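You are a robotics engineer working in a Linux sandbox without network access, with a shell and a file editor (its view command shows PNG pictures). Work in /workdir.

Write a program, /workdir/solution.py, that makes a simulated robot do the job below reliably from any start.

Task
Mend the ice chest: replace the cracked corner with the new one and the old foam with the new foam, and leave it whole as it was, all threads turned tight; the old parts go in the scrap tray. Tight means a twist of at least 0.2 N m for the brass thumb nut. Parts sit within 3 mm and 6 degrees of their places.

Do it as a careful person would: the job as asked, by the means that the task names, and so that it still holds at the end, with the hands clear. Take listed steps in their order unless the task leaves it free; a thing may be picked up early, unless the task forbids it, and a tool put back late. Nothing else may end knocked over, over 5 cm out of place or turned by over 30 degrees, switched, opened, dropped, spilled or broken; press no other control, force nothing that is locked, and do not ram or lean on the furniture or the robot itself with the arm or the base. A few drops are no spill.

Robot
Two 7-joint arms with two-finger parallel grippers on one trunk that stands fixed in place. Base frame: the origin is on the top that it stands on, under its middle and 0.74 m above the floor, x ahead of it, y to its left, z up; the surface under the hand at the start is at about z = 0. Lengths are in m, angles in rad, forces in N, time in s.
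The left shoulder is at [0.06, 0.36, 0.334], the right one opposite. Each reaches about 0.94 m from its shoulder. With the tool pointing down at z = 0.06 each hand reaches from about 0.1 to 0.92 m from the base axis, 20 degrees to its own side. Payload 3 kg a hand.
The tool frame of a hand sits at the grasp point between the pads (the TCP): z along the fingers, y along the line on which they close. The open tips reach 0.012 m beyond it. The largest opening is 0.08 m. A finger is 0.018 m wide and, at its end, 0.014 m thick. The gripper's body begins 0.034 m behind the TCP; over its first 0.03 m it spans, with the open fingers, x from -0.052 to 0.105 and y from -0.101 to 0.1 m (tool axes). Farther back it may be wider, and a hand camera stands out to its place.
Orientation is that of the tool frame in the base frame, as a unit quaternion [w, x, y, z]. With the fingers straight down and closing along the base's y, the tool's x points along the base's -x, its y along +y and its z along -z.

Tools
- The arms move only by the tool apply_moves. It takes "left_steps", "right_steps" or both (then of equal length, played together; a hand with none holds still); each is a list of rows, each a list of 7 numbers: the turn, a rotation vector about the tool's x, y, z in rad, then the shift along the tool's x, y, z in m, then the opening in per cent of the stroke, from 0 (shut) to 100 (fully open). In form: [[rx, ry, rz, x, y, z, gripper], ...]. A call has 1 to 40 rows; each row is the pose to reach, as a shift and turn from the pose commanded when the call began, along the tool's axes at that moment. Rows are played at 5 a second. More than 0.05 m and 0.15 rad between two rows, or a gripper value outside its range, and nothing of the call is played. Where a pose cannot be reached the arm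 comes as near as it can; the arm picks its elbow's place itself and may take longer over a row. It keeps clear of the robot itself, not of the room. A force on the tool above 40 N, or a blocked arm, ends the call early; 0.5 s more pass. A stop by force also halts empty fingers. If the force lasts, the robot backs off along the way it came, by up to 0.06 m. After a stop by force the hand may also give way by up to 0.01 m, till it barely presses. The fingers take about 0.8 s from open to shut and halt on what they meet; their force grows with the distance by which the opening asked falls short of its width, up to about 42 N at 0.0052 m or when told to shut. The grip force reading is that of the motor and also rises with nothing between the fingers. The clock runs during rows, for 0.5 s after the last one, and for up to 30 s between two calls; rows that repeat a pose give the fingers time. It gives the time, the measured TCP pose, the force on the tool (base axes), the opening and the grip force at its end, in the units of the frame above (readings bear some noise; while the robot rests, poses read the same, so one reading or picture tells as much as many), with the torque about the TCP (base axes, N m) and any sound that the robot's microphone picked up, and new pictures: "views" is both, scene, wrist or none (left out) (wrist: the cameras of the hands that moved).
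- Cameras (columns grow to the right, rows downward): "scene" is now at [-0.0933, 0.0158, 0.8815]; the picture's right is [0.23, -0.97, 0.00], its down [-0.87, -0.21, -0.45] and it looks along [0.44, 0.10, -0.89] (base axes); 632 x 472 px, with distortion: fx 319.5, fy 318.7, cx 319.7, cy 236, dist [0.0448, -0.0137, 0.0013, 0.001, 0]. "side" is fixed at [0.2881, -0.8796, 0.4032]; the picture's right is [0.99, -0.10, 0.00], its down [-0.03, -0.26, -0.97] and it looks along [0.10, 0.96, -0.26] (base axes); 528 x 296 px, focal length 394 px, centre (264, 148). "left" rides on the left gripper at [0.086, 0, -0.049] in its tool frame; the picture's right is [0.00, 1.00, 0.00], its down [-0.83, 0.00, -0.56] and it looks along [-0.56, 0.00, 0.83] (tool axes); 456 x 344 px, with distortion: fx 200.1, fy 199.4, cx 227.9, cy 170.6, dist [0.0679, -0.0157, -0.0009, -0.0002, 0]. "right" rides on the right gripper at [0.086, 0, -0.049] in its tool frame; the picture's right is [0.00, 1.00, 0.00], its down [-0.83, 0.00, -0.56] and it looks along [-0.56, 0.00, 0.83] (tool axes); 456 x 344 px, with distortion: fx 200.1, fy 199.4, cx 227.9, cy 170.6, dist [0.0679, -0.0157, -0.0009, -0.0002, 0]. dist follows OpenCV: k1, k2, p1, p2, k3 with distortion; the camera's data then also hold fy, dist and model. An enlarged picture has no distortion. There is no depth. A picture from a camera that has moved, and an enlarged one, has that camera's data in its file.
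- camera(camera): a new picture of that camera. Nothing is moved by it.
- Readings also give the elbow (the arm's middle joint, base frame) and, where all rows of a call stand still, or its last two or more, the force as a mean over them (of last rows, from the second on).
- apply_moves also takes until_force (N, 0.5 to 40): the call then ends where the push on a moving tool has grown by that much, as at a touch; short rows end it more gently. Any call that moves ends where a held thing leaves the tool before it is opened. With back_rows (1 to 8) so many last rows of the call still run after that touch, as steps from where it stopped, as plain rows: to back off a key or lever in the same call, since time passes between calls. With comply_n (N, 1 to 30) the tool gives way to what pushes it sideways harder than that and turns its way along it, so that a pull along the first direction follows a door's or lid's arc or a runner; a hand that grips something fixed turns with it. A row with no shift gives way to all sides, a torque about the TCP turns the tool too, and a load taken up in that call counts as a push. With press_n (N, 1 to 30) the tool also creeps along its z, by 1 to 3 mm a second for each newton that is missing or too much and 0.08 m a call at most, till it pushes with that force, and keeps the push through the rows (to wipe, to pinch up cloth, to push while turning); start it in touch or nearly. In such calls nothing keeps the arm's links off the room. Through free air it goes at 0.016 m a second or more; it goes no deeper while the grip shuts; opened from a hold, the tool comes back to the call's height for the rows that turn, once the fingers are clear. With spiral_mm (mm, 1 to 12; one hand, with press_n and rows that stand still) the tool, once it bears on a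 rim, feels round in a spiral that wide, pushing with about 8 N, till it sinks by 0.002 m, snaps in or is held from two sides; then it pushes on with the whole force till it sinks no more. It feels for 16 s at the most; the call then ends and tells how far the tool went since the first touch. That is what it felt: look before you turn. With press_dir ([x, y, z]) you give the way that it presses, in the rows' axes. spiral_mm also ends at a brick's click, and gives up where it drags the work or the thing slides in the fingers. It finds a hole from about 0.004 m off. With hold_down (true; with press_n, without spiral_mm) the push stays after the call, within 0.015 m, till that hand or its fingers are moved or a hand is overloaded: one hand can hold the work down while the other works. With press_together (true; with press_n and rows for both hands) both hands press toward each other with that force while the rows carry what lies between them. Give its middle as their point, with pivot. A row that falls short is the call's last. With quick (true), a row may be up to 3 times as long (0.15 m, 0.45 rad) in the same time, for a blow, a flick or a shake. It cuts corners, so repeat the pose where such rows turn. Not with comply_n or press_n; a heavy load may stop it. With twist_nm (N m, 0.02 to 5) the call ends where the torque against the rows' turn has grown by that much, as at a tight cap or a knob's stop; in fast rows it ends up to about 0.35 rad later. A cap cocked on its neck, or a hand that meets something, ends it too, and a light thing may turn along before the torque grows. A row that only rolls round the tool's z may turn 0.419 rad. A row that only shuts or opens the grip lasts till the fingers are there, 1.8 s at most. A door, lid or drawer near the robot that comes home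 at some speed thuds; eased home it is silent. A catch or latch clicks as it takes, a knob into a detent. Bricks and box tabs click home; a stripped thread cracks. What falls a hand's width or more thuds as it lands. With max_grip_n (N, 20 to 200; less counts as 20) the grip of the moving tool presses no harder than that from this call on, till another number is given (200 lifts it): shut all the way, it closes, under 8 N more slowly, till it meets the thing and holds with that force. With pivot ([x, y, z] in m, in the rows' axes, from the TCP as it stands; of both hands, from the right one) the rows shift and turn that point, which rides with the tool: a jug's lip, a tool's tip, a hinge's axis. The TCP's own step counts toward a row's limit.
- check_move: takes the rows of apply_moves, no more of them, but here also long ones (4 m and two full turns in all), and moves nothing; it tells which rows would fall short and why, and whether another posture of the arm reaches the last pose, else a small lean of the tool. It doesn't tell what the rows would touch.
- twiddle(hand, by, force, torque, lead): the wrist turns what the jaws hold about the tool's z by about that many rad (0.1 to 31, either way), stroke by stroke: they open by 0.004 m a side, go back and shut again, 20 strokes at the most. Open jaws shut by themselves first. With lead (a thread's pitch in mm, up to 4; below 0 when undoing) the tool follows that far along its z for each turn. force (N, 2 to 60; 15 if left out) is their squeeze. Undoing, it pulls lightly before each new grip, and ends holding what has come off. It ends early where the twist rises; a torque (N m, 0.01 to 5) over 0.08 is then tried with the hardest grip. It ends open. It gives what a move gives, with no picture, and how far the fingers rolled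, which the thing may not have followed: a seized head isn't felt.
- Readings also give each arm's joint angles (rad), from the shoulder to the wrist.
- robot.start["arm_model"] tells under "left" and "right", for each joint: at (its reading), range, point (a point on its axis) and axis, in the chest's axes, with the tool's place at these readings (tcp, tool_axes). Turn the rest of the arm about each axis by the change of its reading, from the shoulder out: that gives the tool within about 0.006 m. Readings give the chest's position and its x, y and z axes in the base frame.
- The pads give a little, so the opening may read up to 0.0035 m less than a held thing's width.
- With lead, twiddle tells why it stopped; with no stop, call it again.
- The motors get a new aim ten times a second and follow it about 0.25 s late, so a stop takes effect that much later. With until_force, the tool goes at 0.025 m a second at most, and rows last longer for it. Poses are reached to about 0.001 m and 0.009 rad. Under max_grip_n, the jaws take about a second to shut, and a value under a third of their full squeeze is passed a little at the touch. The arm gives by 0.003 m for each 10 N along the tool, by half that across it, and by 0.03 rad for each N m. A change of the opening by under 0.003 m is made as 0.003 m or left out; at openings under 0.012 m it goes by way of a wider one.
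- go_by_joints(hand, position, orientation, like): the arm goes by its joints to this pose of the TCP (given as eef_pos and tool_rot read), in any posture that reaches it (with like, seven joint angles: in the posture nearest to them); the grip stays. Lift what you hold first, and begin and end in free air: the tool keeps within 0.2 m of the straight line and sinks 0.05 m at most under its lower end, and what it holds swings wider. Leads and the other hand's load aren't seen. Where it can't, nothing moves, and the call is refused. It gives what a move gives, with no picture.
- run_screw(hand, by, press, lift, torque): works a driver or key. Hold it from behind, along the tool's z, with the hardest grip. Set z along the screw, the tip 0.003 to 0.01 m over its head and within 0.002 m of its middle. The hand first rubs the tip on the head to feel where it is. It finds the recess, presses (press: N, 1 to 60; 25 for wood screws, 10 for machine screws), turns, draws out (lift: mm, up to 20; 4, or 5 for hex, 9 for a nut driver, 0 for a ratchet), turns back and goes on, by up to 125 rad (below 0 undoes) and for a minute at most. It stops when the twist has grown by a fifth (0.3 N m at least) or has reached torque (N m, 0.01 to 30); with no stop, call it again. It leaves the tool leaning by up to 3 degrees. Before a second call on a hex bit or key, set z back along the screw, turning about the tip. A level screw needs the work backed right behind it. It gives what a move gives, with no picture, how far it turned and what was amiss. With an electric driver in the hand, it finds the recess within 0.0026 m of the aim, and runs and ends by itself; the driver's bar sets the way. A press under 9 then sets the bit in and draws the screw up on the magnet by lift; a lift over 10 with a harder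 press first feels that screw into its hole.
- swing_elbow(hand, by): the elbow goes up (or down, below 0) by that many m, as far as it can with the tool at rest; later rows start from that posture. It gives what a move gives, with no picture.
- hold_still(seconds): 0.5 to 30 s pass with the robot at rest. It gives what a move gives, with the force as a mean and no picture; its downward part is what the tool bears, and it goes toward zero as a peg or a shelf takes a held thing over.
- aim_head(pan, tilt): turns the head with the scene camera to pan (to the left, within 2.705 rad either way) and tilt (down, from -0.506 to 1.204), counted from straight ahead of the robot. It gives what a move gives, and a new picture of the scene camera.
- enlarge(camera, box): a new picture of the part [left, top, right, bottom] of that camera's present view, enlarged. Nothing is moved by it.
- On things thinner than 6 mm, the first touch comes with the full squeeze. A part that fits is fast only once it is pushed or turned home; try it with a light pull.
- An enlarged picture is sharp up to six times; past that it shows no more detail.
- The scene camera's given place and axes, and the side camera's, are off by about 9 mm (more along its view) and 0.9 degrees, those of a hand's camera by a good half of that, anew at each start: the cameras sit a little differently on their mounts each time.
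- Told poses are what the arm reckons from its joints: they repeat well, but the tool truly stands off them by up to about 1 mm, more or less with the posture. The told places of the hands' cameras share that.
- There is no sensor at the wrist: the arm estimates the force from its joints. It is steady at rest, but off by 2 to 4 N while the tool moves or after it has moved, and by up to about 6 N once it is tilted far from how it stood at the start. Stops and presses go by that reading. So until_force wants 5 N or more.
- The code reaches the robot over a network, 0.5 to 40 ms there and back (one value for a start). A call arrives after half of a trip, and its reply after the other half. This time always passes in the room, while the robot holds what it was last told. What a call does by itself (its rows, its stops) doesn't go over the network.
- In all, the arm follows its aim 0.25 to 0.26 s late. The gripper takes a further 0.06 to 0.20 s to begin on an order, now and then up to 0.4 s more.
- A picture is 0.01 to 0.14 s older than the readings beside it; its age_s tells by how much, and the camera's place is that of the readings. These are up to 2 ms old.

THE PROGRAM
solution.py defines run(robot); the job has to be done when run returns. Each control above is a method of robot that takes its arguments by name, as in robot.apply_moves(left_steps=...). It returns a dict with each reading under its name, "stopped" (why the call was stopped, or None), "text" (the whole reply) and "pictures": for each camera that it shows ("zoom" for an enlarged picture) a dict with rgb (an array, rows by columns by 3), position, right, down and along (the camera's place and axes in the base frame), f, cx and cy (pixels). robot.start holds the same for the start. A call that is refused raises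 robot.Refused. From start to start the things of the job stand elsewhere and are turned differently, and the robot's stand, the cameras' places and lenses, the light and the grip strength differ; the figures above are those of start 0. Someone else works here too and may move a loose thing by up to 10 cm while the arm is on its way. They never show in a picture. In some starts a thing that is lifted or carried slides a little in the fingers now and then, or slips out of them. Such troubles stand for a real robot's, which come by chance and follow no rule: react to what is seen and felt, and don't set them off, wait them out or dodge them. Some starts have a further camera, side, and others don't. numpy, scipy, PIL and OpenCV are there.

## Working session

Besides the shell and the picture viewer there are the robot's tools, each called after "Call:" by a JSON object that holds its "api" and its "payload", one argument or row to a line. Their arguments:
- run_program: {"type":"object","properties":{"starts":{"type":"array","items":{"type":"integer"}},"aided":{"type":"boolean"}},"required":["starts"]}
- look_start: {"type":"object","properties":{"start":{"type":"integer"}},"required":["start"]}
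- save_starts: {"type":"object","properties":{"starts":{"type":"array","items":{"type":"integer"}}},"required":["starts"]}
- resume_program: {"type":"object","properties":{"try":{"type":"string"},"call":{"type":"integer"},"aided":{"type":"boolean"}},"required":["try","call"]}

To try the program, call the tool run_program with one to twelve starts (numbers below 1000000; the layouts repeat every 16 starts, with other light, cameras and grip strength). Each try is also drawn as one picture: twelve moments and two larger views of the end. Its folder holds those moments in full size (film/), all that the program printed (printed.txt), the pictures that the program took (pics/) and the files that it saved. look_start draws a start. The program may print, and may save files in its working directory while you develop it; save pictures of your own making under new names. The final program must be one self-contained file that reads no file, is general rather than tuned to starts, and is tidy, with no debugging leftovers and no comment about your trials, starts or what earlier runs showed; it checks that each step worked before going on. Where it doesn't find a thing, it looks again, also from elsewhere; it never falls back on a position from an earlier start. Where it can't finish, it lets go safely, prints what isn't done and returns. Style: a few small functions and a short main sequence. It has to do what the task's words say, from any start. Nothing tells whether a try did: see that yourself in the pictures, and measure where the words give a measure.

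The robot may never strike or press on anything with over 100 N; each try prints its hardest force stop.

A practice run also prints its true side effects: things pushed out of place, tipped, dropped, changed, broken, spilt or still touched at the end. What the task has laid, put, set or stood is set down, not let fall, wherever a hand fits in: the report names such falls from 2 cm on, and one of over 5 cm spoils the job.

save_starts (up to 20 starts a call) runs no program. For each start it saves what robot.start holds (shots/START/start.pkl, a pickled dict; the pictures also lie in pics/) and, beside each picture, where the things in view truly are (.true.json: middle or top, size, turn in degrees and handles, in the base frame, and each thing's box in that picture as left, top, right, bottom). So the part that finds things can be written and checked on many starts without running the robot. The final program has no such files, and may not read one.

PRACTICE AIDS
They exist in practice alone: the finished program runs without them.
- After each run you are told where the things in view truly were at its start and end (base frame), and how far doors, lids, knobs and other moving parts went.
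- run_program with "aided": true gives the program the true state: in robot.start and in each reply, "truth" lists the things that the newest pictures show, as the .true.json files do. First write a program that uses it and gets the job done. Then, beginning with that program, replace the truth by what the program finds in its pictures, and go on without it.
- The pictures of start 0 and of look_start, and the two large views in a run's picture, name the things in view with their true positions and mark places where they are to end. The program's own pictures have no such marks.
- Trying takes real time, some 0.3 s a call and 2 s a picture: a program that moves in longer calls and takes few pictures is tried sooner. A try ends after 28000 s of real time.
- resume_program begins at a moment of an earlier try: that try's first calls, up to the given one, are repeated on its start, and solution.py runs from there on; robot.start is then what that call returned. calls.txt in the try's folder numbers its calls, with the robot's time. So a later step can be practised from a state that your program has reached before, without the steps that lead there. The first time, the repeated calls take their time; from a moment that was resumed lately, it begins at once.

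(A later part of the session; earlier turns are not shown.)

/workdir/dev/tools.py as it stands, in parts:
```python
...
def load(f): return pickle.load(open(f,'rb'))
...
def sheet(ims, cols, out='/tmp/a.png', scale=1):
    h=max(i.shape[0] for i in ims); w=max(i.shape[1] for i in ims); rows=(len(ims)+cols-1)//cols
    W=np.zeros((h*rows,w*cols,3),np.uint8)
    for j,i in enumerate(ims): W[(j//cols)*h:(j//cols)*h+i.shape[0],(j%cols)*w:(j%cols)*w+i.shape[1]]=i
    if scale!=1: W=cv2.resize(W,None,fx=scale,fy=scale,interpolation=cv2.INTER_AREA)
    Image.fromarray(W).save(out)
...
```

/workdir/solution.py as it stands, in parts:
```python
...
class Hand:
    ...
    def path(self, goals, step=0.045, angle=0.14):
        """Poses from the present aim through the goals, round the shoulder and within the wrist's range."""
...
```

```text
right True [0.6  1.02 0.25 2.  ] [-0.4  0.4  0.1] None 22.3 [0.199, 0.351, 0.878, 1.976, -0.326, 0.963, -2.571]
right hand would fall short: row 15, 16, 17, 18 (row 15: joint 7 at its end (1 is at the shoulder); short by 0.0 m and 1.1 rad; another posture of the arm reaches the last pose)
right hand would fall short: row 13, 14, 15, 16, 17 (row 13: joint 7 at its end (1 is at the shoulder); short by 0.0 m and 1.466 rad; another posture of the arm reaches the last pose)
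right True [0.6  1.02 0.3  0.  ] [-0.4 -0.5 -0.3] None 26.1 [0.414, 0.211, 0.641, 1.93, -0.145, 1.045, -0.686]
right True [ 0.42  0.82  0.3  -1.6 ] [-0.4  0.1  0.1] None 29.2 [0.267, -0.387, 0.534, 2.51, 0.232, 0.981, 0.644]
right True [ 0.42  0.82  0.3  -0.03] [ 0.  -0.3 -0.1] None 32.3 [0.52, -0.349, 0.29, 2.515, 0.119, 0.963, -0.852]
right True [ 0.54  1.27  0.19 -0.8 ] [-1.  -0.2  0.6] None 34.9 [0.668, 0.195, 0.602, 2.262, -0.169, 0.723, 0.138]
right True [0.54 1.27 0.19 0.8 ] [-0.8  0.3  0.3] None 38.5 [0.578, 0.213, 0.693, 2.257, -0.208, 0.731, -1.438]
right True [0.54 1.27 0.3  0.  ] [-0.6 -0.6  0.1] None 40.4 [0.586, -0.007, 0.682, 2.161, 0.002, 0.984, -0.787]
right True [ 0.37  1.39  0.19 -0.8 ] [0.2 0.1 0.2] None 42.5 [0.654, -0.407, 0.81, 2.796, 0.464, 0.689, -0.316]
right True [0.37 1.39 0.19 0.8 ] [ 0.2  0.1 -0.2] None 46.2 [0.976, -0.326, 0.452, 2.81, 0.234, 0.641, -1.758]
right True [0.37 1.39 0.3  0.  ] [-0.2 -0.3 -0.3] None 48.0 [0.843, -0.609, 0.527, 2.669, 0.339, 1.045, -1.059]

start 113: the program ran to its end; ended at 45 s after 47 calls; force stops 0; side effects: none; picture: runs/007_start113/film.png
truly, at the start (base frame, m): ice chest middle [0.218, 0.125, 0.089], turned -59.0 degrees; new corner middle [0.18, -0.26, 0.016], turned 101.0 degrees; new foam middle [0.42, 0.169, 0.028], turned 121.0 degrees; clamp bar middle [0.233, 0.047, 0.16], turned -14.0 degrees; brass thumb nut middle [0.191, 0.058, 0.17], turned -59.0 degrees; brass thumb nut middle [0.276, 0.036, 0.17], turned -59.0 degrees; cracked corner middle [0.226, 0.017, 0.152], turned -59.0 degrees; corner scrap top [0.443, -0.232, 0.004], turned -87.0 degrees; chest leaflet middle [0.637, -0.188, 0.133], turned -90.0 degrees; scrap tray middle [0.443, -0.232,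 0.015], turned -87.0 degrees
truly, at the end (base frame, m): ice chest middle [0.218, 0.125, 0.089], turned -59.0 degrees; new corner middle [0.18, -0.26, 0.016], turned 101.0 degrees; new foam middle [0.42, 0.169, 0.028], turned 121.0 degrees; clamp bar middle [0.233, 0.047, 0.16], turned -14.0 degrees; brass thumb nut middle [0.191, 0.058, 0.17], turned -59.0 degrees; brass thumb nut middle [0.276, 0.036, 0.17], turned -59.0 degrees; cracked corner middle [0.226, 0.017, 0.152], turned -59.0 degrees; corner scrap top [0.443, -0.232, 0.004], turned -87.0 degrees; short foam block middle [0.475, -0.615, 0.015], turned 0.0 degrees; long foam block middle [0.475, -0.725, 0.015], turned 0.0 degrees; lid shell middle [0.31, -0.76, 0.022], turned -90.0 degrees; lid liner middle [0.355, -0.498, 0.016], turned 0.0 degrees; lid leaflet middle [0.642, -0.76, 0.133], turned -90.0 degrees
left True [0.42 0.75 0.42 0.  ] [ 0.3 -0.3  0.3] None 2.9 [-0.251, -0.487, -0.419, 2.288, -0.194, 1.309, -0.614]
right True [ 0.42 -0.75  0.42  0.  ] [-0.5  0.4  0.3] None 6.7 [-0.185, -0.504, -0.471, 2.288, -0.229, 1.314, -0.578]
right True [ 0.44  1.17  0.34 -2.  ] [-0.7 -0.2  0.3] None 12.1 [0.496, -0.398, 0.623, 2.386, 0.255, 1.103, 1.012]
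right True [ 0.44  1.17  0.25 -2.  ] [-0.5  0.2 -0.3] None 13.3 [0.473, -0.253, 0.695, 2.515, 0.222, 0.84, 1.049]
right True [0.44 1.17 0.25 0.  ] [-0.1  0.2  0.1] None 16.8 [0.723, -0.22, 0.445, 2.522, 0.129, 0.822, -0.885]
right True [0.44 1.17 0.25 2.  ] [-0.   0.2  0.4] None 20.5 [0.932, -0.204, 0.236, 2.525, 0.066, 0.815, -2.838]
right hand would fall short: row 15, 16, 17 (row 15: joint 1, 2, 7 at its end (1 is at the shoulder); short by 0.002 m and 0.908 rad; another posture of the arm reaches the last pose)
right hand would fall short: row 13, 14, 15, 16 (row 13: joint 2, 7 at its end (1 is at the shoulder); short by 0.001 m and 1.309 rad; another posture of the arm reaches the last pose)
right True [0.44 1.17 0.3  0.  ] [0.5 0.  0.1] None 24.0 [0.7, -0.307, 0.454, 2.459, 0.157, 0.965, -0.902]
right True [ 0.42  0.82  0.3  -1.6 ] [0.  0.  0.7] None 27.4 [0.29, -0.384, 0.511, 2.512, 0.222, 0.977, 0.649]
right True [ 0.42  0.82  0.3  -0.03] [-0.1  0.6 -0.2] None 30.4 [0.536, -0.344, 0.274, 2.512, 0.113, 0.969, -0.841]
right True [ 0.64  0.97  0.19 -0.8 ] [0.6 0.3 0.3] None 32.8 [0.642, 0.464, 0.365, 1.841, -0.211, 0.88, 0.15]
right True [0.64 0.97 0.19 0.8 ] [-0.3 -0.4 -0.5] None 36.3 [0.44, 0.511, 0.592, 1.841, -0.36, 0.899, -1.358]
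right True [0.64 0.97 0.3  0.  ] [-0.4  0.3 -0.6] None 38.2 [0.508, 0.346, 0.525, 1.744, -0.19, 1.105, -0.665]
right True [ 0.42 -0.75  0.42  0.  ] [-1.2  0.2  0.8] None 43.9 [-0.429, -0.463, -0.272, 2.293, -0.124, 1.299, -0.675]
left False [ 0.63 -1.38  0.19  0.8 ] [ 0.3 -0.3  0.3] None 2.9 [-0.251, -0.487, -0.419, 2.288, -0.194, 1.309, -0.614]
left False [ 0.63 -1.38  0.19 -0.8 ] [ 0.3 -0.3  0.3] None 2.9 [-0.251, -0.487, -0.419, 2.288, -0.194, 1.309, -0.614]
left False [ 0.63 -1.38  0.3   0.  ] [ 0.3 -0.3  0.3] None 2.9 [-0.251, -0.487, -0.419, 2.288, -0.194, 1.309, -0.614]
left True [0.42 0.75 0.42 0.  ] [ 0.2 -0.3  0.2] None 44.7 [-0.253, -0.487, -0.417, 2.288, -0.194, 1.309, -0.614]

start 102: the program ran to its end; ended at 62 s after 52 calls; force stops 0; side effects: none; picture: runs/007_start102/film.png
truly, at the start (base frame, m): ice chest middle [0.321, 0.177, 0.089], turned -45.0 degrees; new corner middle [0.343, -0.177, 0.039], turned -90.0 degrees; new foam middle [0.212, -0.152, 0.028], turned 0.0 degrees; clamp bar middle [0.356, 0.105, 0.16], turned 0.0 degrees; brass thumb nut middle [0.312, 0.105, 0.17], turned -45.0 degrees; brass thumb nut middle [0.4, 0.106, 0.17], turned -45.0 degrees; cracked corner middle [0.356, 0.075, 0.152], turned -45.0 degrees; corner scrap top [0.464, -0.215, 0.004], turned -92.0 degrees; chest leaflet middle [0.648, -0.234, 0.133], turned -89.0 degrees; scrap tray middle [0.464, -0.215, 0.015], turned -92.0 degrees
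truly, at the end (base frame, m): ice chest middle [0.321, 0.177, 0.089], turned -45.0 degrees; new corner middle [0.343, -0.177, 0.039], turned -90.0 degrees; new foam middle [0.212, -0.152, 0.028], turned 0.0 degrees; clamp bar middle [0.356, 0.105, 0.16], turned 0.0 degrees; brass thumb nut middle [0.312, 0.105, 0.17], turned -45.0 degrees; brass thumb nut middle [0.4, 0.106, 0.17], turned -45.0 degrees; cracked corner middle [0.356, 0.075, 0.152], turned -45.0 degrees; corner scrap top [0.464, -0.215, 0.004], turned -92.0 degrees; scrap tray middle [0.464, -0.215, 0.015], turned -92.0 degrees; chest leaflet middle [0.648, -0.234, 0.133], turned -89.0 degrees; lid liner middle [0.355, -0.498, 0.016], turned 0.0 degrees
left True [0.42 0.75 0.42 0.  ] [-0.7  0.2 -0.4] None 2.8 [-0.262, -0.487, -0.412, 2.292, -0.192, 1.306, -0.611]
right True [ 0.42 -0.75  0.42  0.  ] [ 0.1 -0.5 -0.4] None 6.1 [-0.161, -0.506, -0.492, 2.288, -0.237, 1.314, -0.574]
right True [ 0.55  1.01  0.34 -2.  ] [-0.2  0.7 -0.1] None 12.4 [0.517, 0.005, 0.492, 2.042, -0.005, 1.094, 1.218]
right True [ 0.55  1.01  0.25 -2.  ] [-0.4  0.5 -0.5] None 13.6 [0.525, 0.12, 0.489, 2.161, -0.073, 0.876, 1.267]
right True [0.55 1.01 0.25 0.  ] [ 0.  -0.  -0.6] None 17.2 [0.401, 0.133, 0.614, 2.155, -0.098, 0.885, -0.717]
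right True [0.55 1.01 0.25 2.  ] [-0.2  0.5 -0.3] None 20.8 [0.251, 0.148, 0.77, 2.157, -0.134, 0.883, -2.695]
right hand would fall short: row 15, 16, 17, 18 (row 15: joint 2, 7 at its end (1 is at the shoulder); short by 0.002 m and 0.995 rad; another posture of the arm reaches the last pose)
right hand would fall short: row 13, 14, 15, 16, 17 (row 13: joint 7 at its end (1 is at the shoulder); short by 0.0 m and 1.449 rad; another posture of the arm reaches the last pose)
right True [0.55 1.01 0.3  0.  ] [-0.4 -0.1 -0.6] None 24.4 [0.354, 0.051, 0.658, 2.108, -0.037, 0.99, -0.761]
right True [ 0.42  0.82  0.3  -1.6 ] [-0.5 -0.2 -0.1] None 27.6 [0.201, -0.405, 0.593, 2.51, 0.271, 0.986, 0.606]
right True [ 0.42  0.82  0.3  -0.03] [-0.2  0.2  0.2] None 30.6 [0.464, -0.353, 0.342, 2.512, 0.145, 0.97, -0.867]
right True [ 0.42 -0.75  0.42  0.  ] [1.  0.8 0.1] None 35.1 [-0.337, -0.469, -0.344, 2.29, -0.164, 1.3, -0.637]
left True [ 0.53 -1.28  0.19  0.8 ] [-1.3 -0.4  0.2] None 41.5 [0.695, 0.194, 0.592, 2.264, -0.162, 0.724, 0.126]
left True [ 0.53 -1.28  0.19 -0.8 ] [-0.4 -0.2  0. ] None 45.0 [0.607, 0.209, 0.679, 2.258, -0.197, 0.733, -1.447]
left True [ 0.53 -1.28  0.3   0.  ] [-0.5  0.5  0.2] None 46.8 [0.614, -0.012, 0.668, 2.166, 0.007, 0.983, -0.785]
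left True [0.42 0.75 0.42 0.  ] [-0.6  0.2 -0.5] None 52.4 [-0.375, -0.464, -0.319, 2.292, -0.141, 1.299, -0.663]
right True [ 0.34  0.57  0.19 -0.8 ] [0.4 0.5 0.6] None 56.3 [0.262, -0.414, 0.363, 2.894, 0.241, 0.653, -0.152]
right True [0.34 0.57 0.19 0.8 ] [ 0.8  0.1 -0.2] None 59.9 [0.555, -0.389, 0.019, 2.899, 0.017, 0.632, -1.599]
right True [0.34 0.57 0.3  0.  ] [ 0.6 -0.1  0. ] None 61.8 [0.412, -0.642, 0.159, 2.756, 0.112, 1.025, -0.88]
```

```bash
cd /workdir; cat runs/006_start111/printed.txt | cut -c1-250; grep -h "False\|short" runs/006_*/printed.txt | cut -c1-200
```

```text
cat: runs/006_start111/printed.txt: No such file or directory
grep: runs/006_*/printed.txt: No such file or directory
```

```bash
cd /workdir; ls; ls src dev runs; wc -l src/*; cat src/a_geometry.py src/b_shapes.py
```

```text
dev
mont.py
pics
runs
shots
solution.py
src
start0
dev:
core.py
lib.py
mk.sh
ortho.py
tools.py

runs:
002_start0
003_start0
004_start0
005_start0
005_start2
007_start100
007_start101
007_start102
007_start103
007_start104
007_start106
007_start108
007_start109
007_start110
007_start111
007_start112
007_start113

src:
a_geometry.py
b_shapes.py
c_vision.py
d_hand.py
  153 src/a_geometry.py
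   34 src/b_shapes.py
  164 src/c_vision.py
   98 src/d_hand.py
  449 total
"""Mend the ice chest: nuts and bar off, cracked corner and old foam to the scrap tray, new foam and
new corner in, bar and nuts back on and tight.

Every thing is found by matching its known shape to the edges in a picture. Lengths are in m, angles
in rad, and a pose is a 4 x 4 matrix in the base frame.
"""
import itertools

import cv2
import numpy as np
from scipy.optimize import least_squares
from scipy.spatial import ConvexHull
from scipy.spatial.transform import Rotation


class Trouble(Exception):
    """A step cannot be finished."""


# ---------------------------------------------------------------- poses

def shift(x=0.0, y=0.0, z=0.0):
    pose = np.eye(4)
    pose[:3, 3] = x, y, z
    return pose


def turn(x=0.0, y=0.0, z=0.0):
    """The pose that turns by the rotation vector (x, y, z)."""
    pose = np.eye(4)
    pose[:3, :3] = Rotation.from_rotvec([x, y, z]).as_matrix()
    return pose


def inv(pose):
    return np.linalg.inv(pose)


def carry(pose, points):
    return np.asarray(points) @ pose[:3, :3].T + pose[:3, 3]


def rotvec(pose):
    return Rotation.from_matrix(pose[:3, :3]).as_rotvec()


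def heading(pose):
    """How far a nearly upright pose is turned about the vertical."""
    return np.arctan2(pose[1, 0] - pose[0, 1], pose[0, 0] + pose[1, 1])


def apart(a, b):
    return np.linalg.norm(a[:3, 3] - b[:3, 3])


def nudged(pose, step, axes):
    """The pose shifted by step[:3] and turned about its origin by step[3:], both along the given axes."""
    place = pose[:3, 3]
    return shift(*(place + axes @ step[:3])) @ turn(*(axes @ step[3:6])) @ shift(*-place) @ pose


DOWN = turn(y=np.pi)  # the tool with its fingers straight down


# ---------------------------------------------------------------- shapes

def block(xs, ys, zs, radius=0.0, bevel=(0.0, 0.0)):
    """Corners of a box with rounded upright edges (one radius or four) and bevels at bottom and top."""
    points = []
    levels = [(zs[0], bevel[0]), (zs[0] + bevel[0], 0), (zs[1] - bevel[1], 0), (zs[1], bevel[1])]
    for k, r in enumerate(np.broadcast_to(radius, 4)):
        side = np.array([(1, 1), (-1, 1), (-1, -1), (1, -1)][k])
        corner = np.array([xs[int(side[0] > 0)], ys[int(side[1] > 0)]])
        for (z, inset), angle in itertools.product(levels, np.linspace(k, k + 1, 6) * np.pi / 2):
            arc = max(r - inset, 0) * np.array([np.cos(angle), np.sin(angle)])
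            points.append([*(corner - side * max(r, inset) + arc), z])
    return np.array(points)


def disc(radius, zs, bevel=(0.0, 0.0)):
    return block((-radius, radius), (-radius, radius), zs, radius, bevel)


def cut(points, low=(-1, -1, -1), high=(1, 1, 1)):
    return np.clip(points, low, high)


def hole(x, z, radius, facing):
    """Edge samples round the mouth of a hole in a face that looks up (1) or down (-1)."""
    angles = np.arange(16) * np.pi / 8
    return [[x + radius * c, radius * s, z, -s, c, 0, 0, 0, facing, 0, 0, facing, radius * np.pi / 8, 1]
            for c, s in zip(np.cos(angles), np.sin(angles))]


def hull_edges(hull, spacing):
    """Samples along the edges of a hull: point, direction, both face normals, length, sharpness."""
    samples = []
    for face, corners in enumerate(hull.simplices):
        for k, other in enumerate(hull.neighbors[face]):
            one, two = hull.equations[face, :3], hull.equations[other, :3]
            if other > face and one @ two < 0.999:
                a, b = hull.points[np.delete(corners, k)]
                length = np.linalg.norm(b - a)
                count = int(np.ceil(length / spacing))
                samples += [[*(a + (b - a) * (i + 0.5) / count), *((b - a) / length), *one, *two,
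                             length / count, one @ two < 0.5] for i in range(count)]
    return samples


class Shape:
    """A solid made of convex pieces, with samples along the edges that a camera may see."""

    def __init__(self, pieces, holes=(), spacing=0.002):
        self.pieces, self.holes = list(pieces), list(holes)
        hulls = [ConvexHull(np.unique(piece.round(7), axis=0)) for piece in pieces]
        self.planes = [np.unique(hull.equations.round(6), axis=0) for hull in hulls]
        self.corners = np.vstack([hull.points[hull.vertices] for hull in hulls])
        edges = np.array([sample for hull in hulls for sample in hull_edges(hull, spacing)])
        point, one, two = edges[:, :3], 4e-4 * edges[:, 6:9], 4e-4 * edges[:, 9:12]
        seam = (self.gap(point + one + two) > 0) & (
            (self.gap(point + one - two) < 0) | (self.gap(point - one + two) < 0))
        self.edges = np.vstack([edges[~seam], np.reshape(holes, (-1, 14))])

    def gap(self, points):
        """Roughly how far the points lie outside the solid; negative inside."""
        return np.min([(points @ p[:, :3].T + p[:, 3]).max(1) for p in self.planes], axis=0)

    def hides(self, points, eye):
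        """Which of the points this solid hides from the eye."""
        hidden = np.zeros(len(points), bool)
        for p in self.planes:
            outside, rate = points @ p[:, :3].T + p[:, 3] + 2e-4, (eye - points) @ p[:, :3].T
            crossing = -outside / np.where(rate == 0, 1e-12, rate)
            enters, leaves = np.where(rate < 0, crossing, 0).max(1), np.where(rate >= 0, crossing, 1).min(1)
            hidden |= np.maximum(enters, 0) < np.minimum(leaves, 1)
        return hidden

    def outline(self, pose, view):
        """Points, directions and lengths of the silhouette and the sharp edges that the view shows."""
        eye = carry(inv(pose), view.eye)
        sight = eye - self.edges[:, :3]
        one, two = ((self.edges[:, k:k + 3] * sight).sum(1) > 0 for k in (6, 9))
        edges = self.edges[(one != two) | (one & two & (self.edges[:, 13] > 0))]
        edges = edges[~self.hides(edges[:, :3], eye)]
        edges = edges[view.shows(carry(pose, edges[:, :3]))]
        return edges[:, :3], edges[:, 3:6], edges[:, 12]


def joined(placed):
    """One shape from (shape, pose) pairs."""
    return Shape([carry(pose, piece) for shape, pose in placed for piece in shape.pieces], spacing=0.003)


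def corner_wall(zs):
    """The pieces of the rounded L-shaped wall that the pocket and the corner's skirt both have."""
    rims = [[(-0.0205, -0.0105 - r)] + [(0.0105 + r * np.sin(a), -0.0105 - r * np.cos(a))
                                        for a in np.linspace(0, np.pi / 2, 4)] + [(0.0105 + r, 0.0205)]
            for r in (0.010, 0.014)]
    return [np.array([(*xy, z) for rim in rims for xy in rim[k:k + 2] for z in zs]) for k in range(5)]


# The chest's frame lies on the bench under its middle, with the broken corner at +x, -y.
DECK = 0.152  # height of the upturned bottom of the chest
STUDS = [shift(0.0439, -0.0611, DECK), shift(0.1061, 0.0011, DECK)]
NUT_SEATS = [stud @ shift(z=0.012) for stud in STUDS]
BAR_SEAT = shift(0.075, -0.03, DECK + 0.003) @ turn(z=np.pi / 4)
CORNER_SEAT = shift(0.1105, -0.0655, DECK)
FOAM_SEAT = shift(0.1105, -0.0655, 0.116)

BODY = block((-0.135, 0.135), (-0.09, 0.09), (0.0, DECK), 0.014, (0, 0.0015))
FOOT = block((-0.024, 0.024), (-0.024, 0.024), (DECK, 0.177), 0.014, (0, 0.003))
CHEST = Shape([cut(BODY, high=(1, 1, 0.116)), cut(BODY, (-1, -1, 0.116), (0.09, 1, 1)),
               cut(BODY, (0.09, -0.045, 0.116))]
              + [carry(FOAM_SEAT, piece) for piece in corner_wall((0, 0.01))]
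              + [FOOT + (0.109 * x, 0.063 * y, 0) for x, y in ((1, 1), (-1, 1), (-1, -1))]
              + [carry(stud, piece) for stud in STUDS
                 for piece in (disc(0.008, (0, 0.003)), disc(0.003, (0.003, 0.021), (0, 0.0013)))])
NUT = Shape([disc(0.0123, (0, 0.012))], hole(0, 0.012, 0.004, 1) + hole(0, 0, 0.004, -1))
BAR = Shape([block((-0.055, 0.055), (-0.008, 0.008), (0, 0.009))],
            sum((hole(x, z, 0.004, up) for x in (-0.044, 0.044) for z, up in ((0, -1), (0.009, 1))), []))
FOAM = Shape([block((-0.02, 0.02), (-0.02, 0.02), (0, 0.056), 0.009, (0.003, 0.003))])
CORNER = Shape([block((-0.0245, 0.0245), (-0.0245, 0.0245), (0, 0.025), (0, 0, 0, 0.014)),
                carry(turn(z=0.75 * np.pi), block((0.02, 0.061), (-0.013, 0.013), (0, 0.003)))]
               + corner_wall((-0.026, 0)))
TRAY = Shape([block((-0.1, 0.1), (-0.0625, 0.0625), (0, 0.03), 0.01)], spacing=0.004)
```

```bash
cd /workdir; cat src/c_vision.py src/d_hand.py; cat dev/tools.py
```

```text
# ---------------------------------------------------------------- seeing

class View:
    """An enlarged picture, the pose of its camera, and the (shape, pose) pairs that block its sight."""

    def __init__(self, picture, correction=np.eye(4), blockers=()):
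        self.rgb, self.f = picture['rgb'], picture['f']
        self.centre = np.array([picture['cx'], picture['cy']])
        self.told, self.blockers = camera_pose(picture), list(blockers)
        self.pose = self.told @ correction
        self.shade = np.log(cv2.GaussianBlur(self.rgb.astype(np.float32), (0, 0), 0.8) + 25)

    @property
    def eye(self):
        return self.pose[:3, 3]

    def pixels(self, points, pose=None):
        local = carry(inv(self.pose if pose is None else pose), points)
        return self.centre + self.f * local[..., :2] / np.maximum(local[..., 2:], 1e-3)

    def grain(self, points):
        """The size of a pixel at the points."""
        return carry(inv(self.pose), points)[..., 2] / self.f

    def shows(self, points):
        pixels = self.pixels(points)
        seen = ((pixels > 3) & (pixels < np.array(self.rgb.shape[1::-1]) - 4)).all(1)
        for shape, pose in self.blockers:
            seen &= ~shape.hides(carry(inv(pose), points), carry(inv(pose), self.eye))
        return seen

    def flatten(self, points, height):
        """Where the lines of sight through the points meet the level plane at that height."""
        return self.eye + (points - self.eye) * (height - self.eye[2]) / (points[..., 2:] - self.eye[2])

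    def plan(self, image, middle, half, cell):
        """The image as a map of the level plane through middle; rows run along y, columns along x."""
        x, y = np.meshgrid(*[np.arange(-half, half + 1) * cell] * 2)
        blur = max(0.3, 0.5 * cell / self.grain(middle))
        return sample(cv2.GaussianBlur(image, (0, 0), blur), self.pixels(middle + np.dstack([x, y, 0 * x])))


def camera_pose(picture):
    pose = shift(*picture['position'])
    pose[:3, :3] = Rotation.from_matrix(np.transpose([picture[k] for k in ('right', 'down', 'along')])).as_matrix()
    return pose


def sample(image, pixels):
    return cv2.remap(image, pixels.astype(np.float32), None, cv2.INTER_LINEAR, borderMode=cv2.BORDER_REPLICATE)


def edge_matches(shape, pose, view, reach):
    """For each visible edge sample: its point, its normal in the picture, the pixel of the likeliest
    edge within reach, how clear that edge is (0 to 1), and the sample's length."""
    points, directions, lengths = shape.outline(pose, view)
    if len(points) < 8:
        raise Trouble('it is out of sight')
    placed = carry(pose, points)
    pixels = view.pixels(placed)
    along = view.pixels(carry(pose, points + 1e-4 * directions)) - pixels
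    along /= np.linalg.norm(along, axis=1, keepdims=True) + 1e-9
    normals = along[:, ::-1] * (1, -1)
    span = np.clip(reach / view.grain(placed), 2, 40)
    steps = np.arange(-np.ceil(span.max()) - 2, np.ceil(span.max()) + 2.1, 0.5)
    lines = pixels[:, None] + steps[:, None] * normals[:, None]
    profile = np.mean([sample(view.shade, lines + k * along[:, None]) for k in (-2, 0, 2)], axis=0)
    steps, slope = steps[2:-2], np.linalg.norm(profile[:, 4:] - profile[:, :-4], axis=2)
    peak = (slope >= np.roll(slope, 1, 1)) & (slope >= np.roll(slope, -1, 1)) & (abs(steps) <= span[:, None])
    merit = peak * np.sqrt(slope) * np.exp(-(steps / span[:, None]) ** 2)
    rows, best = np.arange(len(points)), merit.argmax(1).clip(1, len(steps) - 2)
    before, top, after = (slope[rows, best + k] for k in (-1, 0, 1))
    offset = steps[best] + 0.25 * np.clip((after - before) / (2 * top - before - after + 1e-9), -1, 1)
    clarity = np.clip((top - 0.02) / 0.06, 0, 1) * (merit.max(1) > 0)
    return points, normals, pixels + offset[:, None] * normals, clarity, lengths


def support(shape, pose, view):
    """The share and the length of the shape's visible outline that lies on an edge in the picture."""
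    near = max(0.0008, 1.5 * view.grain(pose[:3, 3]))
    points, _, found, clarity, lengths = edge_matches(shape, pose, view, 2 * near)
    placed = carry(pose, points)
    miss = np.linalg.norm(view.pixels(placed) - found, axis=1) * view.grain(placed)
    length = lengths @ (clarity * np.exp(-(miss / near) ** 2))
    return length / lengths.sum(), length


def fit(shape, pose, views, slack, reach=0.004, axes=np.eye(3), mount=np.zeros(6)):
    """Moves the pose till the shape's edges lie on those of the views. slack tells how far it may be off,
    along and about the axes, and mount the same for the camera, whose pose is corrected in the views."""
    spread = np.concatenate([slack, mount])
    free, first, x = spread > 0, [view.pose for view in views], np.zeros(np.count_nonzero(spread))

    def poses(values):
        step = np.zeros(12)
        step[free] = values * spread[free]
        return nudged(pose, step[:6], axes), [start @ shift(*step[6:9]) @ turn(*step[9:]) for start in first]

    def misses(values):
        moved, cameras = poses(values)
        return np.concatenate([((view.pixels(carry(moved, points), camera) - found) * normals).sum(1) * scale
                               for view, camera, (points, normals, found, scale) in zip(views, cameras, matches)]
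                              + [values])

    def loss(squares):
        tame = 1 / (1 + squares)
        terms = weights * np.array([np.log1p(squares), tame, -tame ** 2])
        terms[:, -len(x):] = squares[-len(x):], np.ones(len(x)), np.zeros(len(x))
        return terms

    for span in np.geomspace(reach, 0.001, 5):
        moved, matches, weights = poses(x)[0], [], []
        for view in views:
            points, normals, found, clarity, lengths = edge_matches(shape, moved, view, span)
            grain = view.grain(carry(moved, points))
            matches.append((points, normals, found, grain / np.maximum(span / 3, 0.7 * grain)))
            weights.append(clarity * lengths / 0.004)
        weights = np.concatenate(weights + [np.ones(len(x))])
        x = least_squares(misses, x, loss=loss, max_nfev=12).x
        for view, camera in zip(views, poses(x)[1]):
            view.pose = camera
    return poses(x)[0]


def edge_map(view, middle, half, cell):
    """A map of the edges round middle, as the cosine and sine of twice their direction."""
    image = view.plan(view.shade, middle, half, cell)
    dx, dy = (cv2.Sobel(image, cv2.CV_32F, *order, scale=0.25) for order in ((1, 0), (0, 1)))
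    power = (dx * dx + dy * dy).sum(2, keepdims=True) + 0.1 ** 2
    return cv2.GaussianBlur(np.dstack([(dy * dy - dx * dx).sum(2), -2 * (dx * dy).sum(2)]) / power, (0, 0), 1)


def search(shape, rests, view, place, radius, slack, tries=4):
    """The best (share, pose) for the shape within radius of place, lying in one of the poses rests."""
    size = np.ptp(shape.corners, axis=0).max()
    cell, guesses = max(size / 70, radius / 80), []
    wide, far = int(1.1 * size / cell), int(radius / cell) + 1
    height = np.mean([np.quantile(carry(rest, shape.corners)[:, 2], 0.7) for rest in rests])
    middle = np.array([place[0], place[1], height])
    edges = edge_map(view, middle, wide + far, cell)
    for rest in rests:
        pose = shift(place[0], place[1]) @ rest
        points, directions, lengths = shape.outline(pose, view)
        if len(points) < 8:
            continue
        flat = view.flatten(carry(pose, points), height)
        along = view.flatten(carry(pose, points + 1e-4 * directions), height) - flat
        angle = 2 * np.arctan2(along[:, 1], along[:, 0])
        column, row = np.clip(np.rint((flat - middle)[:, :2] / cell), -wide, wide).astype(int).T + wide
        pattern = np.zeros((2 * wide + 1, 2 * wide + 1, 2), np.float32)
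        np.add.at(pattern, (row, column), lengths[:, None] * np.column_stack([np.cos(angle), np.sin(angle)]))
        _, score, _, spot = cv2.minMaxLoc(cv2.matchTemplate(edges, pattern, cv2.TM_CCORR))
        guesses.append((score / np.sqrt(lengths.sum()), shift(*(np.array(spot) - far) * cell) @ pose))
    guesses.sort(key=lambda guess: -guess[0])
    found = []
    for _, guess in guesses[:tries]:
        pose = fit(shape, guess, [view], slack, 3 * cell)
        share, length = support(shape, pose, view)
        found.append((share * length, share, pose))
    if not found:
        raise Trouble('it is out of sight')
    return max(found, key=lambda entry: entry[0])[1:]


# ---------------------------------------------------------------- moving

def enlarged(robot, camera, lens, pose, points):
    """A picture from the camera at that pose, enlarged to the box round the points."""
    local = carry(inv(pose), points)
    rays = local[:, :2] / np.maximum(local[:, 2:], 0.02)
    bulge = 1 + lens.get('dist', [0])[0] * np.minimum((rays ** 2).sum(1, keepdims=True), 1.5)
    pixels = (lens['cx'], lens['cy']) + lens['f'] * rays * bulge
    size = np.array(lens['rgb'].shape[1::-1])
    low = np.clip(pixels.min(0), 0, size - 40)
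    box = [int(value) for value in (*low, *np.clip(pixels.max(0), low + 40, size))]
    return robot.enlarge(camera=camera, box=box)['pictures']['zoom']


def around(place, half):
    """The corners of a cube round a place."""
    return np.asarray(place) + half * np.array(list(itertools.product((-1, 1), repeat=3)))


class Hand:
    """One arm with its gripper and its camera."""

    def __init__(self, robot, side):
        self.robot, self.side, self.reply = robot, side, robot.start
        self.sign = 1 if side == 'left' else -1
        self.shoulder = np.array(robot.start['arm_model'][side]['point'][0][:2])
        self.aim, self.opening = self.pose, self.width
        self.lens = robot.start['pictures'][side]
        self.mount = inv(self.pose) @ camera_pose(self.lens)
        self.correction = np.eye(4)

    @property
    def pose(self):
        w, x, y, z = self.reply[self.side + '_tool_rot']
        return shift(*self.reply[self.side + '_eef_pos']) @ turn(*Rotation.from_quat([x, y, z, w]).as_rotvec())

    @property
    def width(self):
        return self.reply[self.side + '_grip_width']

    def polar(self, pose):
        """A tool pose as distance and bearing from the shoulder, height, and the wrist's roll off its middle."""
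        x, y = pose[:2, 3] - self.shoulder
        roll = heading(pose @ DOWN) - np.arctan2(y, x) + self.sign * np.pi / 4
        return np.array([np.hypot(x, y), np.arctan2(y, x), pose[2, 3], (roll + np.pi) % (2 * np.pi) - np.pi])

    def upright(self, reach, bearing, height, roll):
        """The tool pose, fingers down, that has these polar values."""
        x, y = self.shoulder + reach * np.array([np.cos(bearing), np.sin(bearing)])
        return shift(x, y, height) @ turn(z=bearing + roll - self.sign * np.pi / 4) @ DOWN

    def path(self, goals, step=0.045, angle=0.14):
        """Poses from the present aim through the goals, round the shoulder and within the wrist's range."""
        poses = [self.aim]
        for goal in goals:
            a, b = self.polar(poses[-1]), self.polar(goal)
            lean_a, lean_b = (rotvec(inv(self.upright(*p)) @ pose) for p, pose in ((a, poses[-1]), (b, goal)))
            span = np.linalg.norm((b - a)[:3] * (1, max(a[0], b[0]), 1))
            swing = abs(b[1] + b[3] - a[1] - a[3]) + np.linalg.norm(lean_b - lean_a)
            count = int(max(span / step, swing / angle)) + 1
            poses += [self.upright(*(a + (b - a) * s)) @ turn(*(lean_a + (lean_b - lean_a) * s))
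                      for s in np.arange(1, count + 1) / count]
        return poses[1:]

    def rows(self, poses):
        steps = [inv(self.aim) @ pose for pose in poses]
        return {self.side + '_steps': [[*rotvec(step).tolist(), *step[:3, 3].tolist(), self.opening / 0.0008]
                                       for step in steps]}

    def reaches(self, goals):
        try:
            reply = self.robot.check_move(**self.rows(self.path(goals, 0.2, 0.8)))
        except self.robot.Refused:
            return False
        return 'fall short' not in reply['text']

    def play(self, poses, **limits):
        """Runs through the poses, and tells whether it got to the end without a stop."""
        for first in range(0, len(poses), 40):
            batch = poses[first:first + 40]
            self.reply = self.robot.apply_moves(**self.rows(batch), **limits)
            self.aim = self.pose if self.reply['stopped'] else batch[-1]
            if self.reply['stopped']:
                return False
        return True

    def go(self, *goals, step=0.045, **limits):
        return self.play(self.path(goals, step), **limits)

    def jaws(self, opening):
        self.opening = opening
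        self.play([self.aim])

    def look(self, points, blockers=()):
        picture = enlarged(self.robot, self.side, self.lens, self.pose @ self.mount, points)
        return View(picture, self.correction, blockers)


import pickle, json, glob, numpy as np, cv2, time
from PIL import Image
np.set_printoptions(precision=4, suppress=True, linewidth=200)
def load(f): return pickle.load(open(f,'rb'))
def loadpic(base):
    p=json.load(open(base+'.json')); p={k:(np.array(v) if isinstance(v,list) else v) for k,v in p.items()}
    p['rgb']=np.array(Image.open(base+'.png').convert('RGB')); return p
def overlay(view, items, scale=1.5, text=''):
    im=cv2.resize(view.rgb,None,fx=scale,fy=scale,interpolation=cv2.INTER_CUBIC)
    for k,(shape,pose) in enumerate(items):
        pts=shape.outline(pose,view)[0]
        for u,v in (view.pixels(pts@pose[:3,:3].T+pose[:3,3])+0.5)*scale-0.5:
            cv2.circle(im,(int(round(u)),int(round(v))),1 if scale>1.2 else 0,[(255,0,0),(0,0,255),(0,255,0)][k%3],-1)
    if text: cv2.putText(im,text,(4,16),0,0.5,(0,255,255),1)
    return im
def sheet(ims, cols, out='/tmp/a.png', scale=1):
    h=max(i.shape[0] for i in ims); w=max(i.shape[1] for i in ims); rows=(len(ims)+cols-1)//cols
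    W=np.zeros((h*rows,w*cols,3),np.uint8)
    for j,i in enumerate(ims): W[(j//cols)*h:(j//cols)*h+i.shape[0],(j%cols)*w:(j%cols)*w+i.shape[1]]=i
    if scale!=1: W=cv2.resize(W,None,fx=scale,fy=scale,interpolation=cv2.INTER_AREA)
    Image.fromarray(W).save(out)
def fmt(T):
    return f"{T[:3,3]} yaw={np.degrees(np.arctan2(T[1,0]-T[0,1],T[0,0]+T[1,1])):.2f} tilt={np.degrees(np.arccos(np.clip(T[2,2],-1,1))):.1f}"
```

```bash
cd /workdir; cat solution.py | sed -n '450,600p'; ls runs/007_start100; cat > /tmp/v.py <<'E'
import sys; sys.path.insert(0,'dev')
from tools import *
ims=[]
for s in (100,101,102,103,104,106):
    ims.append(load(f'runs/007_start{s}/head.pkl')['pic']['rgb'])
sheet(ims,3)
E
python /tmp/v.py
```

```text
import pickle
def run(robot):
    L,R=Hand(robot,'left'),Hand(robot,'right')
    def save(name,pic,hand=None): pickle.dump(dict(pic=pic,tool=None if hand is None else hand.pose),open(name+'.pkl','wb'))
    def snap(h,name,pts): save(name,enlarged(robot,h.side,h.lens,h.pose@h.mount,pts),h)
    def go(h,*g):
        ok=h.reaches(g)
        if ok: h.go(*g)
        print(h.side,ok,h.polar(g[-1]).round(2),((h.pose-h.aim)[:3,3]*1000).round(1),h.reply['stopped'],h.reply['t'],h.reply[h.side+'_joint angles']); return ok
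    tr={t['name']:t for t in robot.start['truth']}; pickle.dump(robot.start['truth'],open('truth.pkl','wb'))
    for h in (L,R): go(h,h.upright(0.42,h.sign*0.75,0.42,0))
    lens=robot.aim_head(pan=0.05,tilt=1.17)['pictures']['scene']; save('head',lens)
    scene=lambda n,pts: save(n,enlarged(robot,'scene',lens,camera_pose(lens),pts))
    scene('wide',[(x,y,0) for x in (0.03,0.62) for y in (-0.42,0.52)])
    for n,half in [('ice chest',0.16),('new foam',0.06),('new corner',0.06),('scrap tray',0.17)]: scene('s_'+n[-4:],around(tr[n]['centre'],half))
    C=shift(*tr['ice chest']['centre'][:2])@turn(z=np.radians(tr['ice chest']['yaw']))@shift(y=0.0035)
    mid=(C@BAR_SEAT)[:3,3]
    r,b,_,_=R.polar(C@BAR_SEAT@DOWN)
    for k,(z,roll) in enumerate([(0.34,-2.0),(0.25,-2.0),(0.25,0),(0.25,2.0)]):
        if go(R,R.upright(r,b,z,roll)): snap(R,f'cal{k}',around(mid,0.06))
    for s in NUT_SEATS:
        r,b,_,_=R.polar(C@s@DOWN)
        print(robot.check_move(**R.rows(R.path([R.upright(r,b,0.25,2.8),R.upright(r,b,0.1775,2.8),R.upright(r,b,0.1775,-2.8)],0.2,0.4)))['text'][:200])
    r,b,_,_=R.polar(C@BAR_SEAT@DOWN)
    go(R,R.upright(r,b,0.3,0))
    if 'side' in robot.start['pictures']:
        sl=robot.start['pictures']['side']
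        for k,yaw in enumerate([0,np.pi/2]):
            go(R,shift(0.35,-0.05,0.3)@turn(z=yaw)@DOWN); save(f'hand{k}',enlarged(robot,'side',sl,camera_pose(sl),around([0.35,-0.05,0.38],0.11)),R)
    for n in ('new foam','new corner'):
        c=np.array(tr[n]['centre'])
        h=R if R.polar(shift(*c)@DOWN)[0]>0.31 else L
        if h is L: go(R,R.upright(0.42,-0.75,0.42,0))
        r,b,_,_=h.polar(shift(*c)@DOWN)
        for k,roll in enumerate([h.sign*0.8,h.sign*0.8-h.sign*1.6]):
            if go(h,h.upright(r,b,0.3,roll),h.upright(r,b,0.19,roll)): snap(h,f'h_{n[-4:]}{k}',around(c+[0,0,0.005],0.05))
        go(h,h.upright(r,b,0.3,0))
        if h is L: go(L,L.upright(0.42,0.75,0.42,0))
cal0.pkl
cal1.pkl
cal2.pkl
cal3.pkl
calls.txt
film
film.png
h_foam0.pkl
h_foam1.pkl
h_rner0.pkl
h_rner1.pkl
hand0.pkl
hand1.pkl
head.pkl
pics
printed.txt
s_foam.pkl
s_hest.pkl
s_rner.pkl
s_tray.pkl
solution.py
truth.pkl
wide.pkl
```

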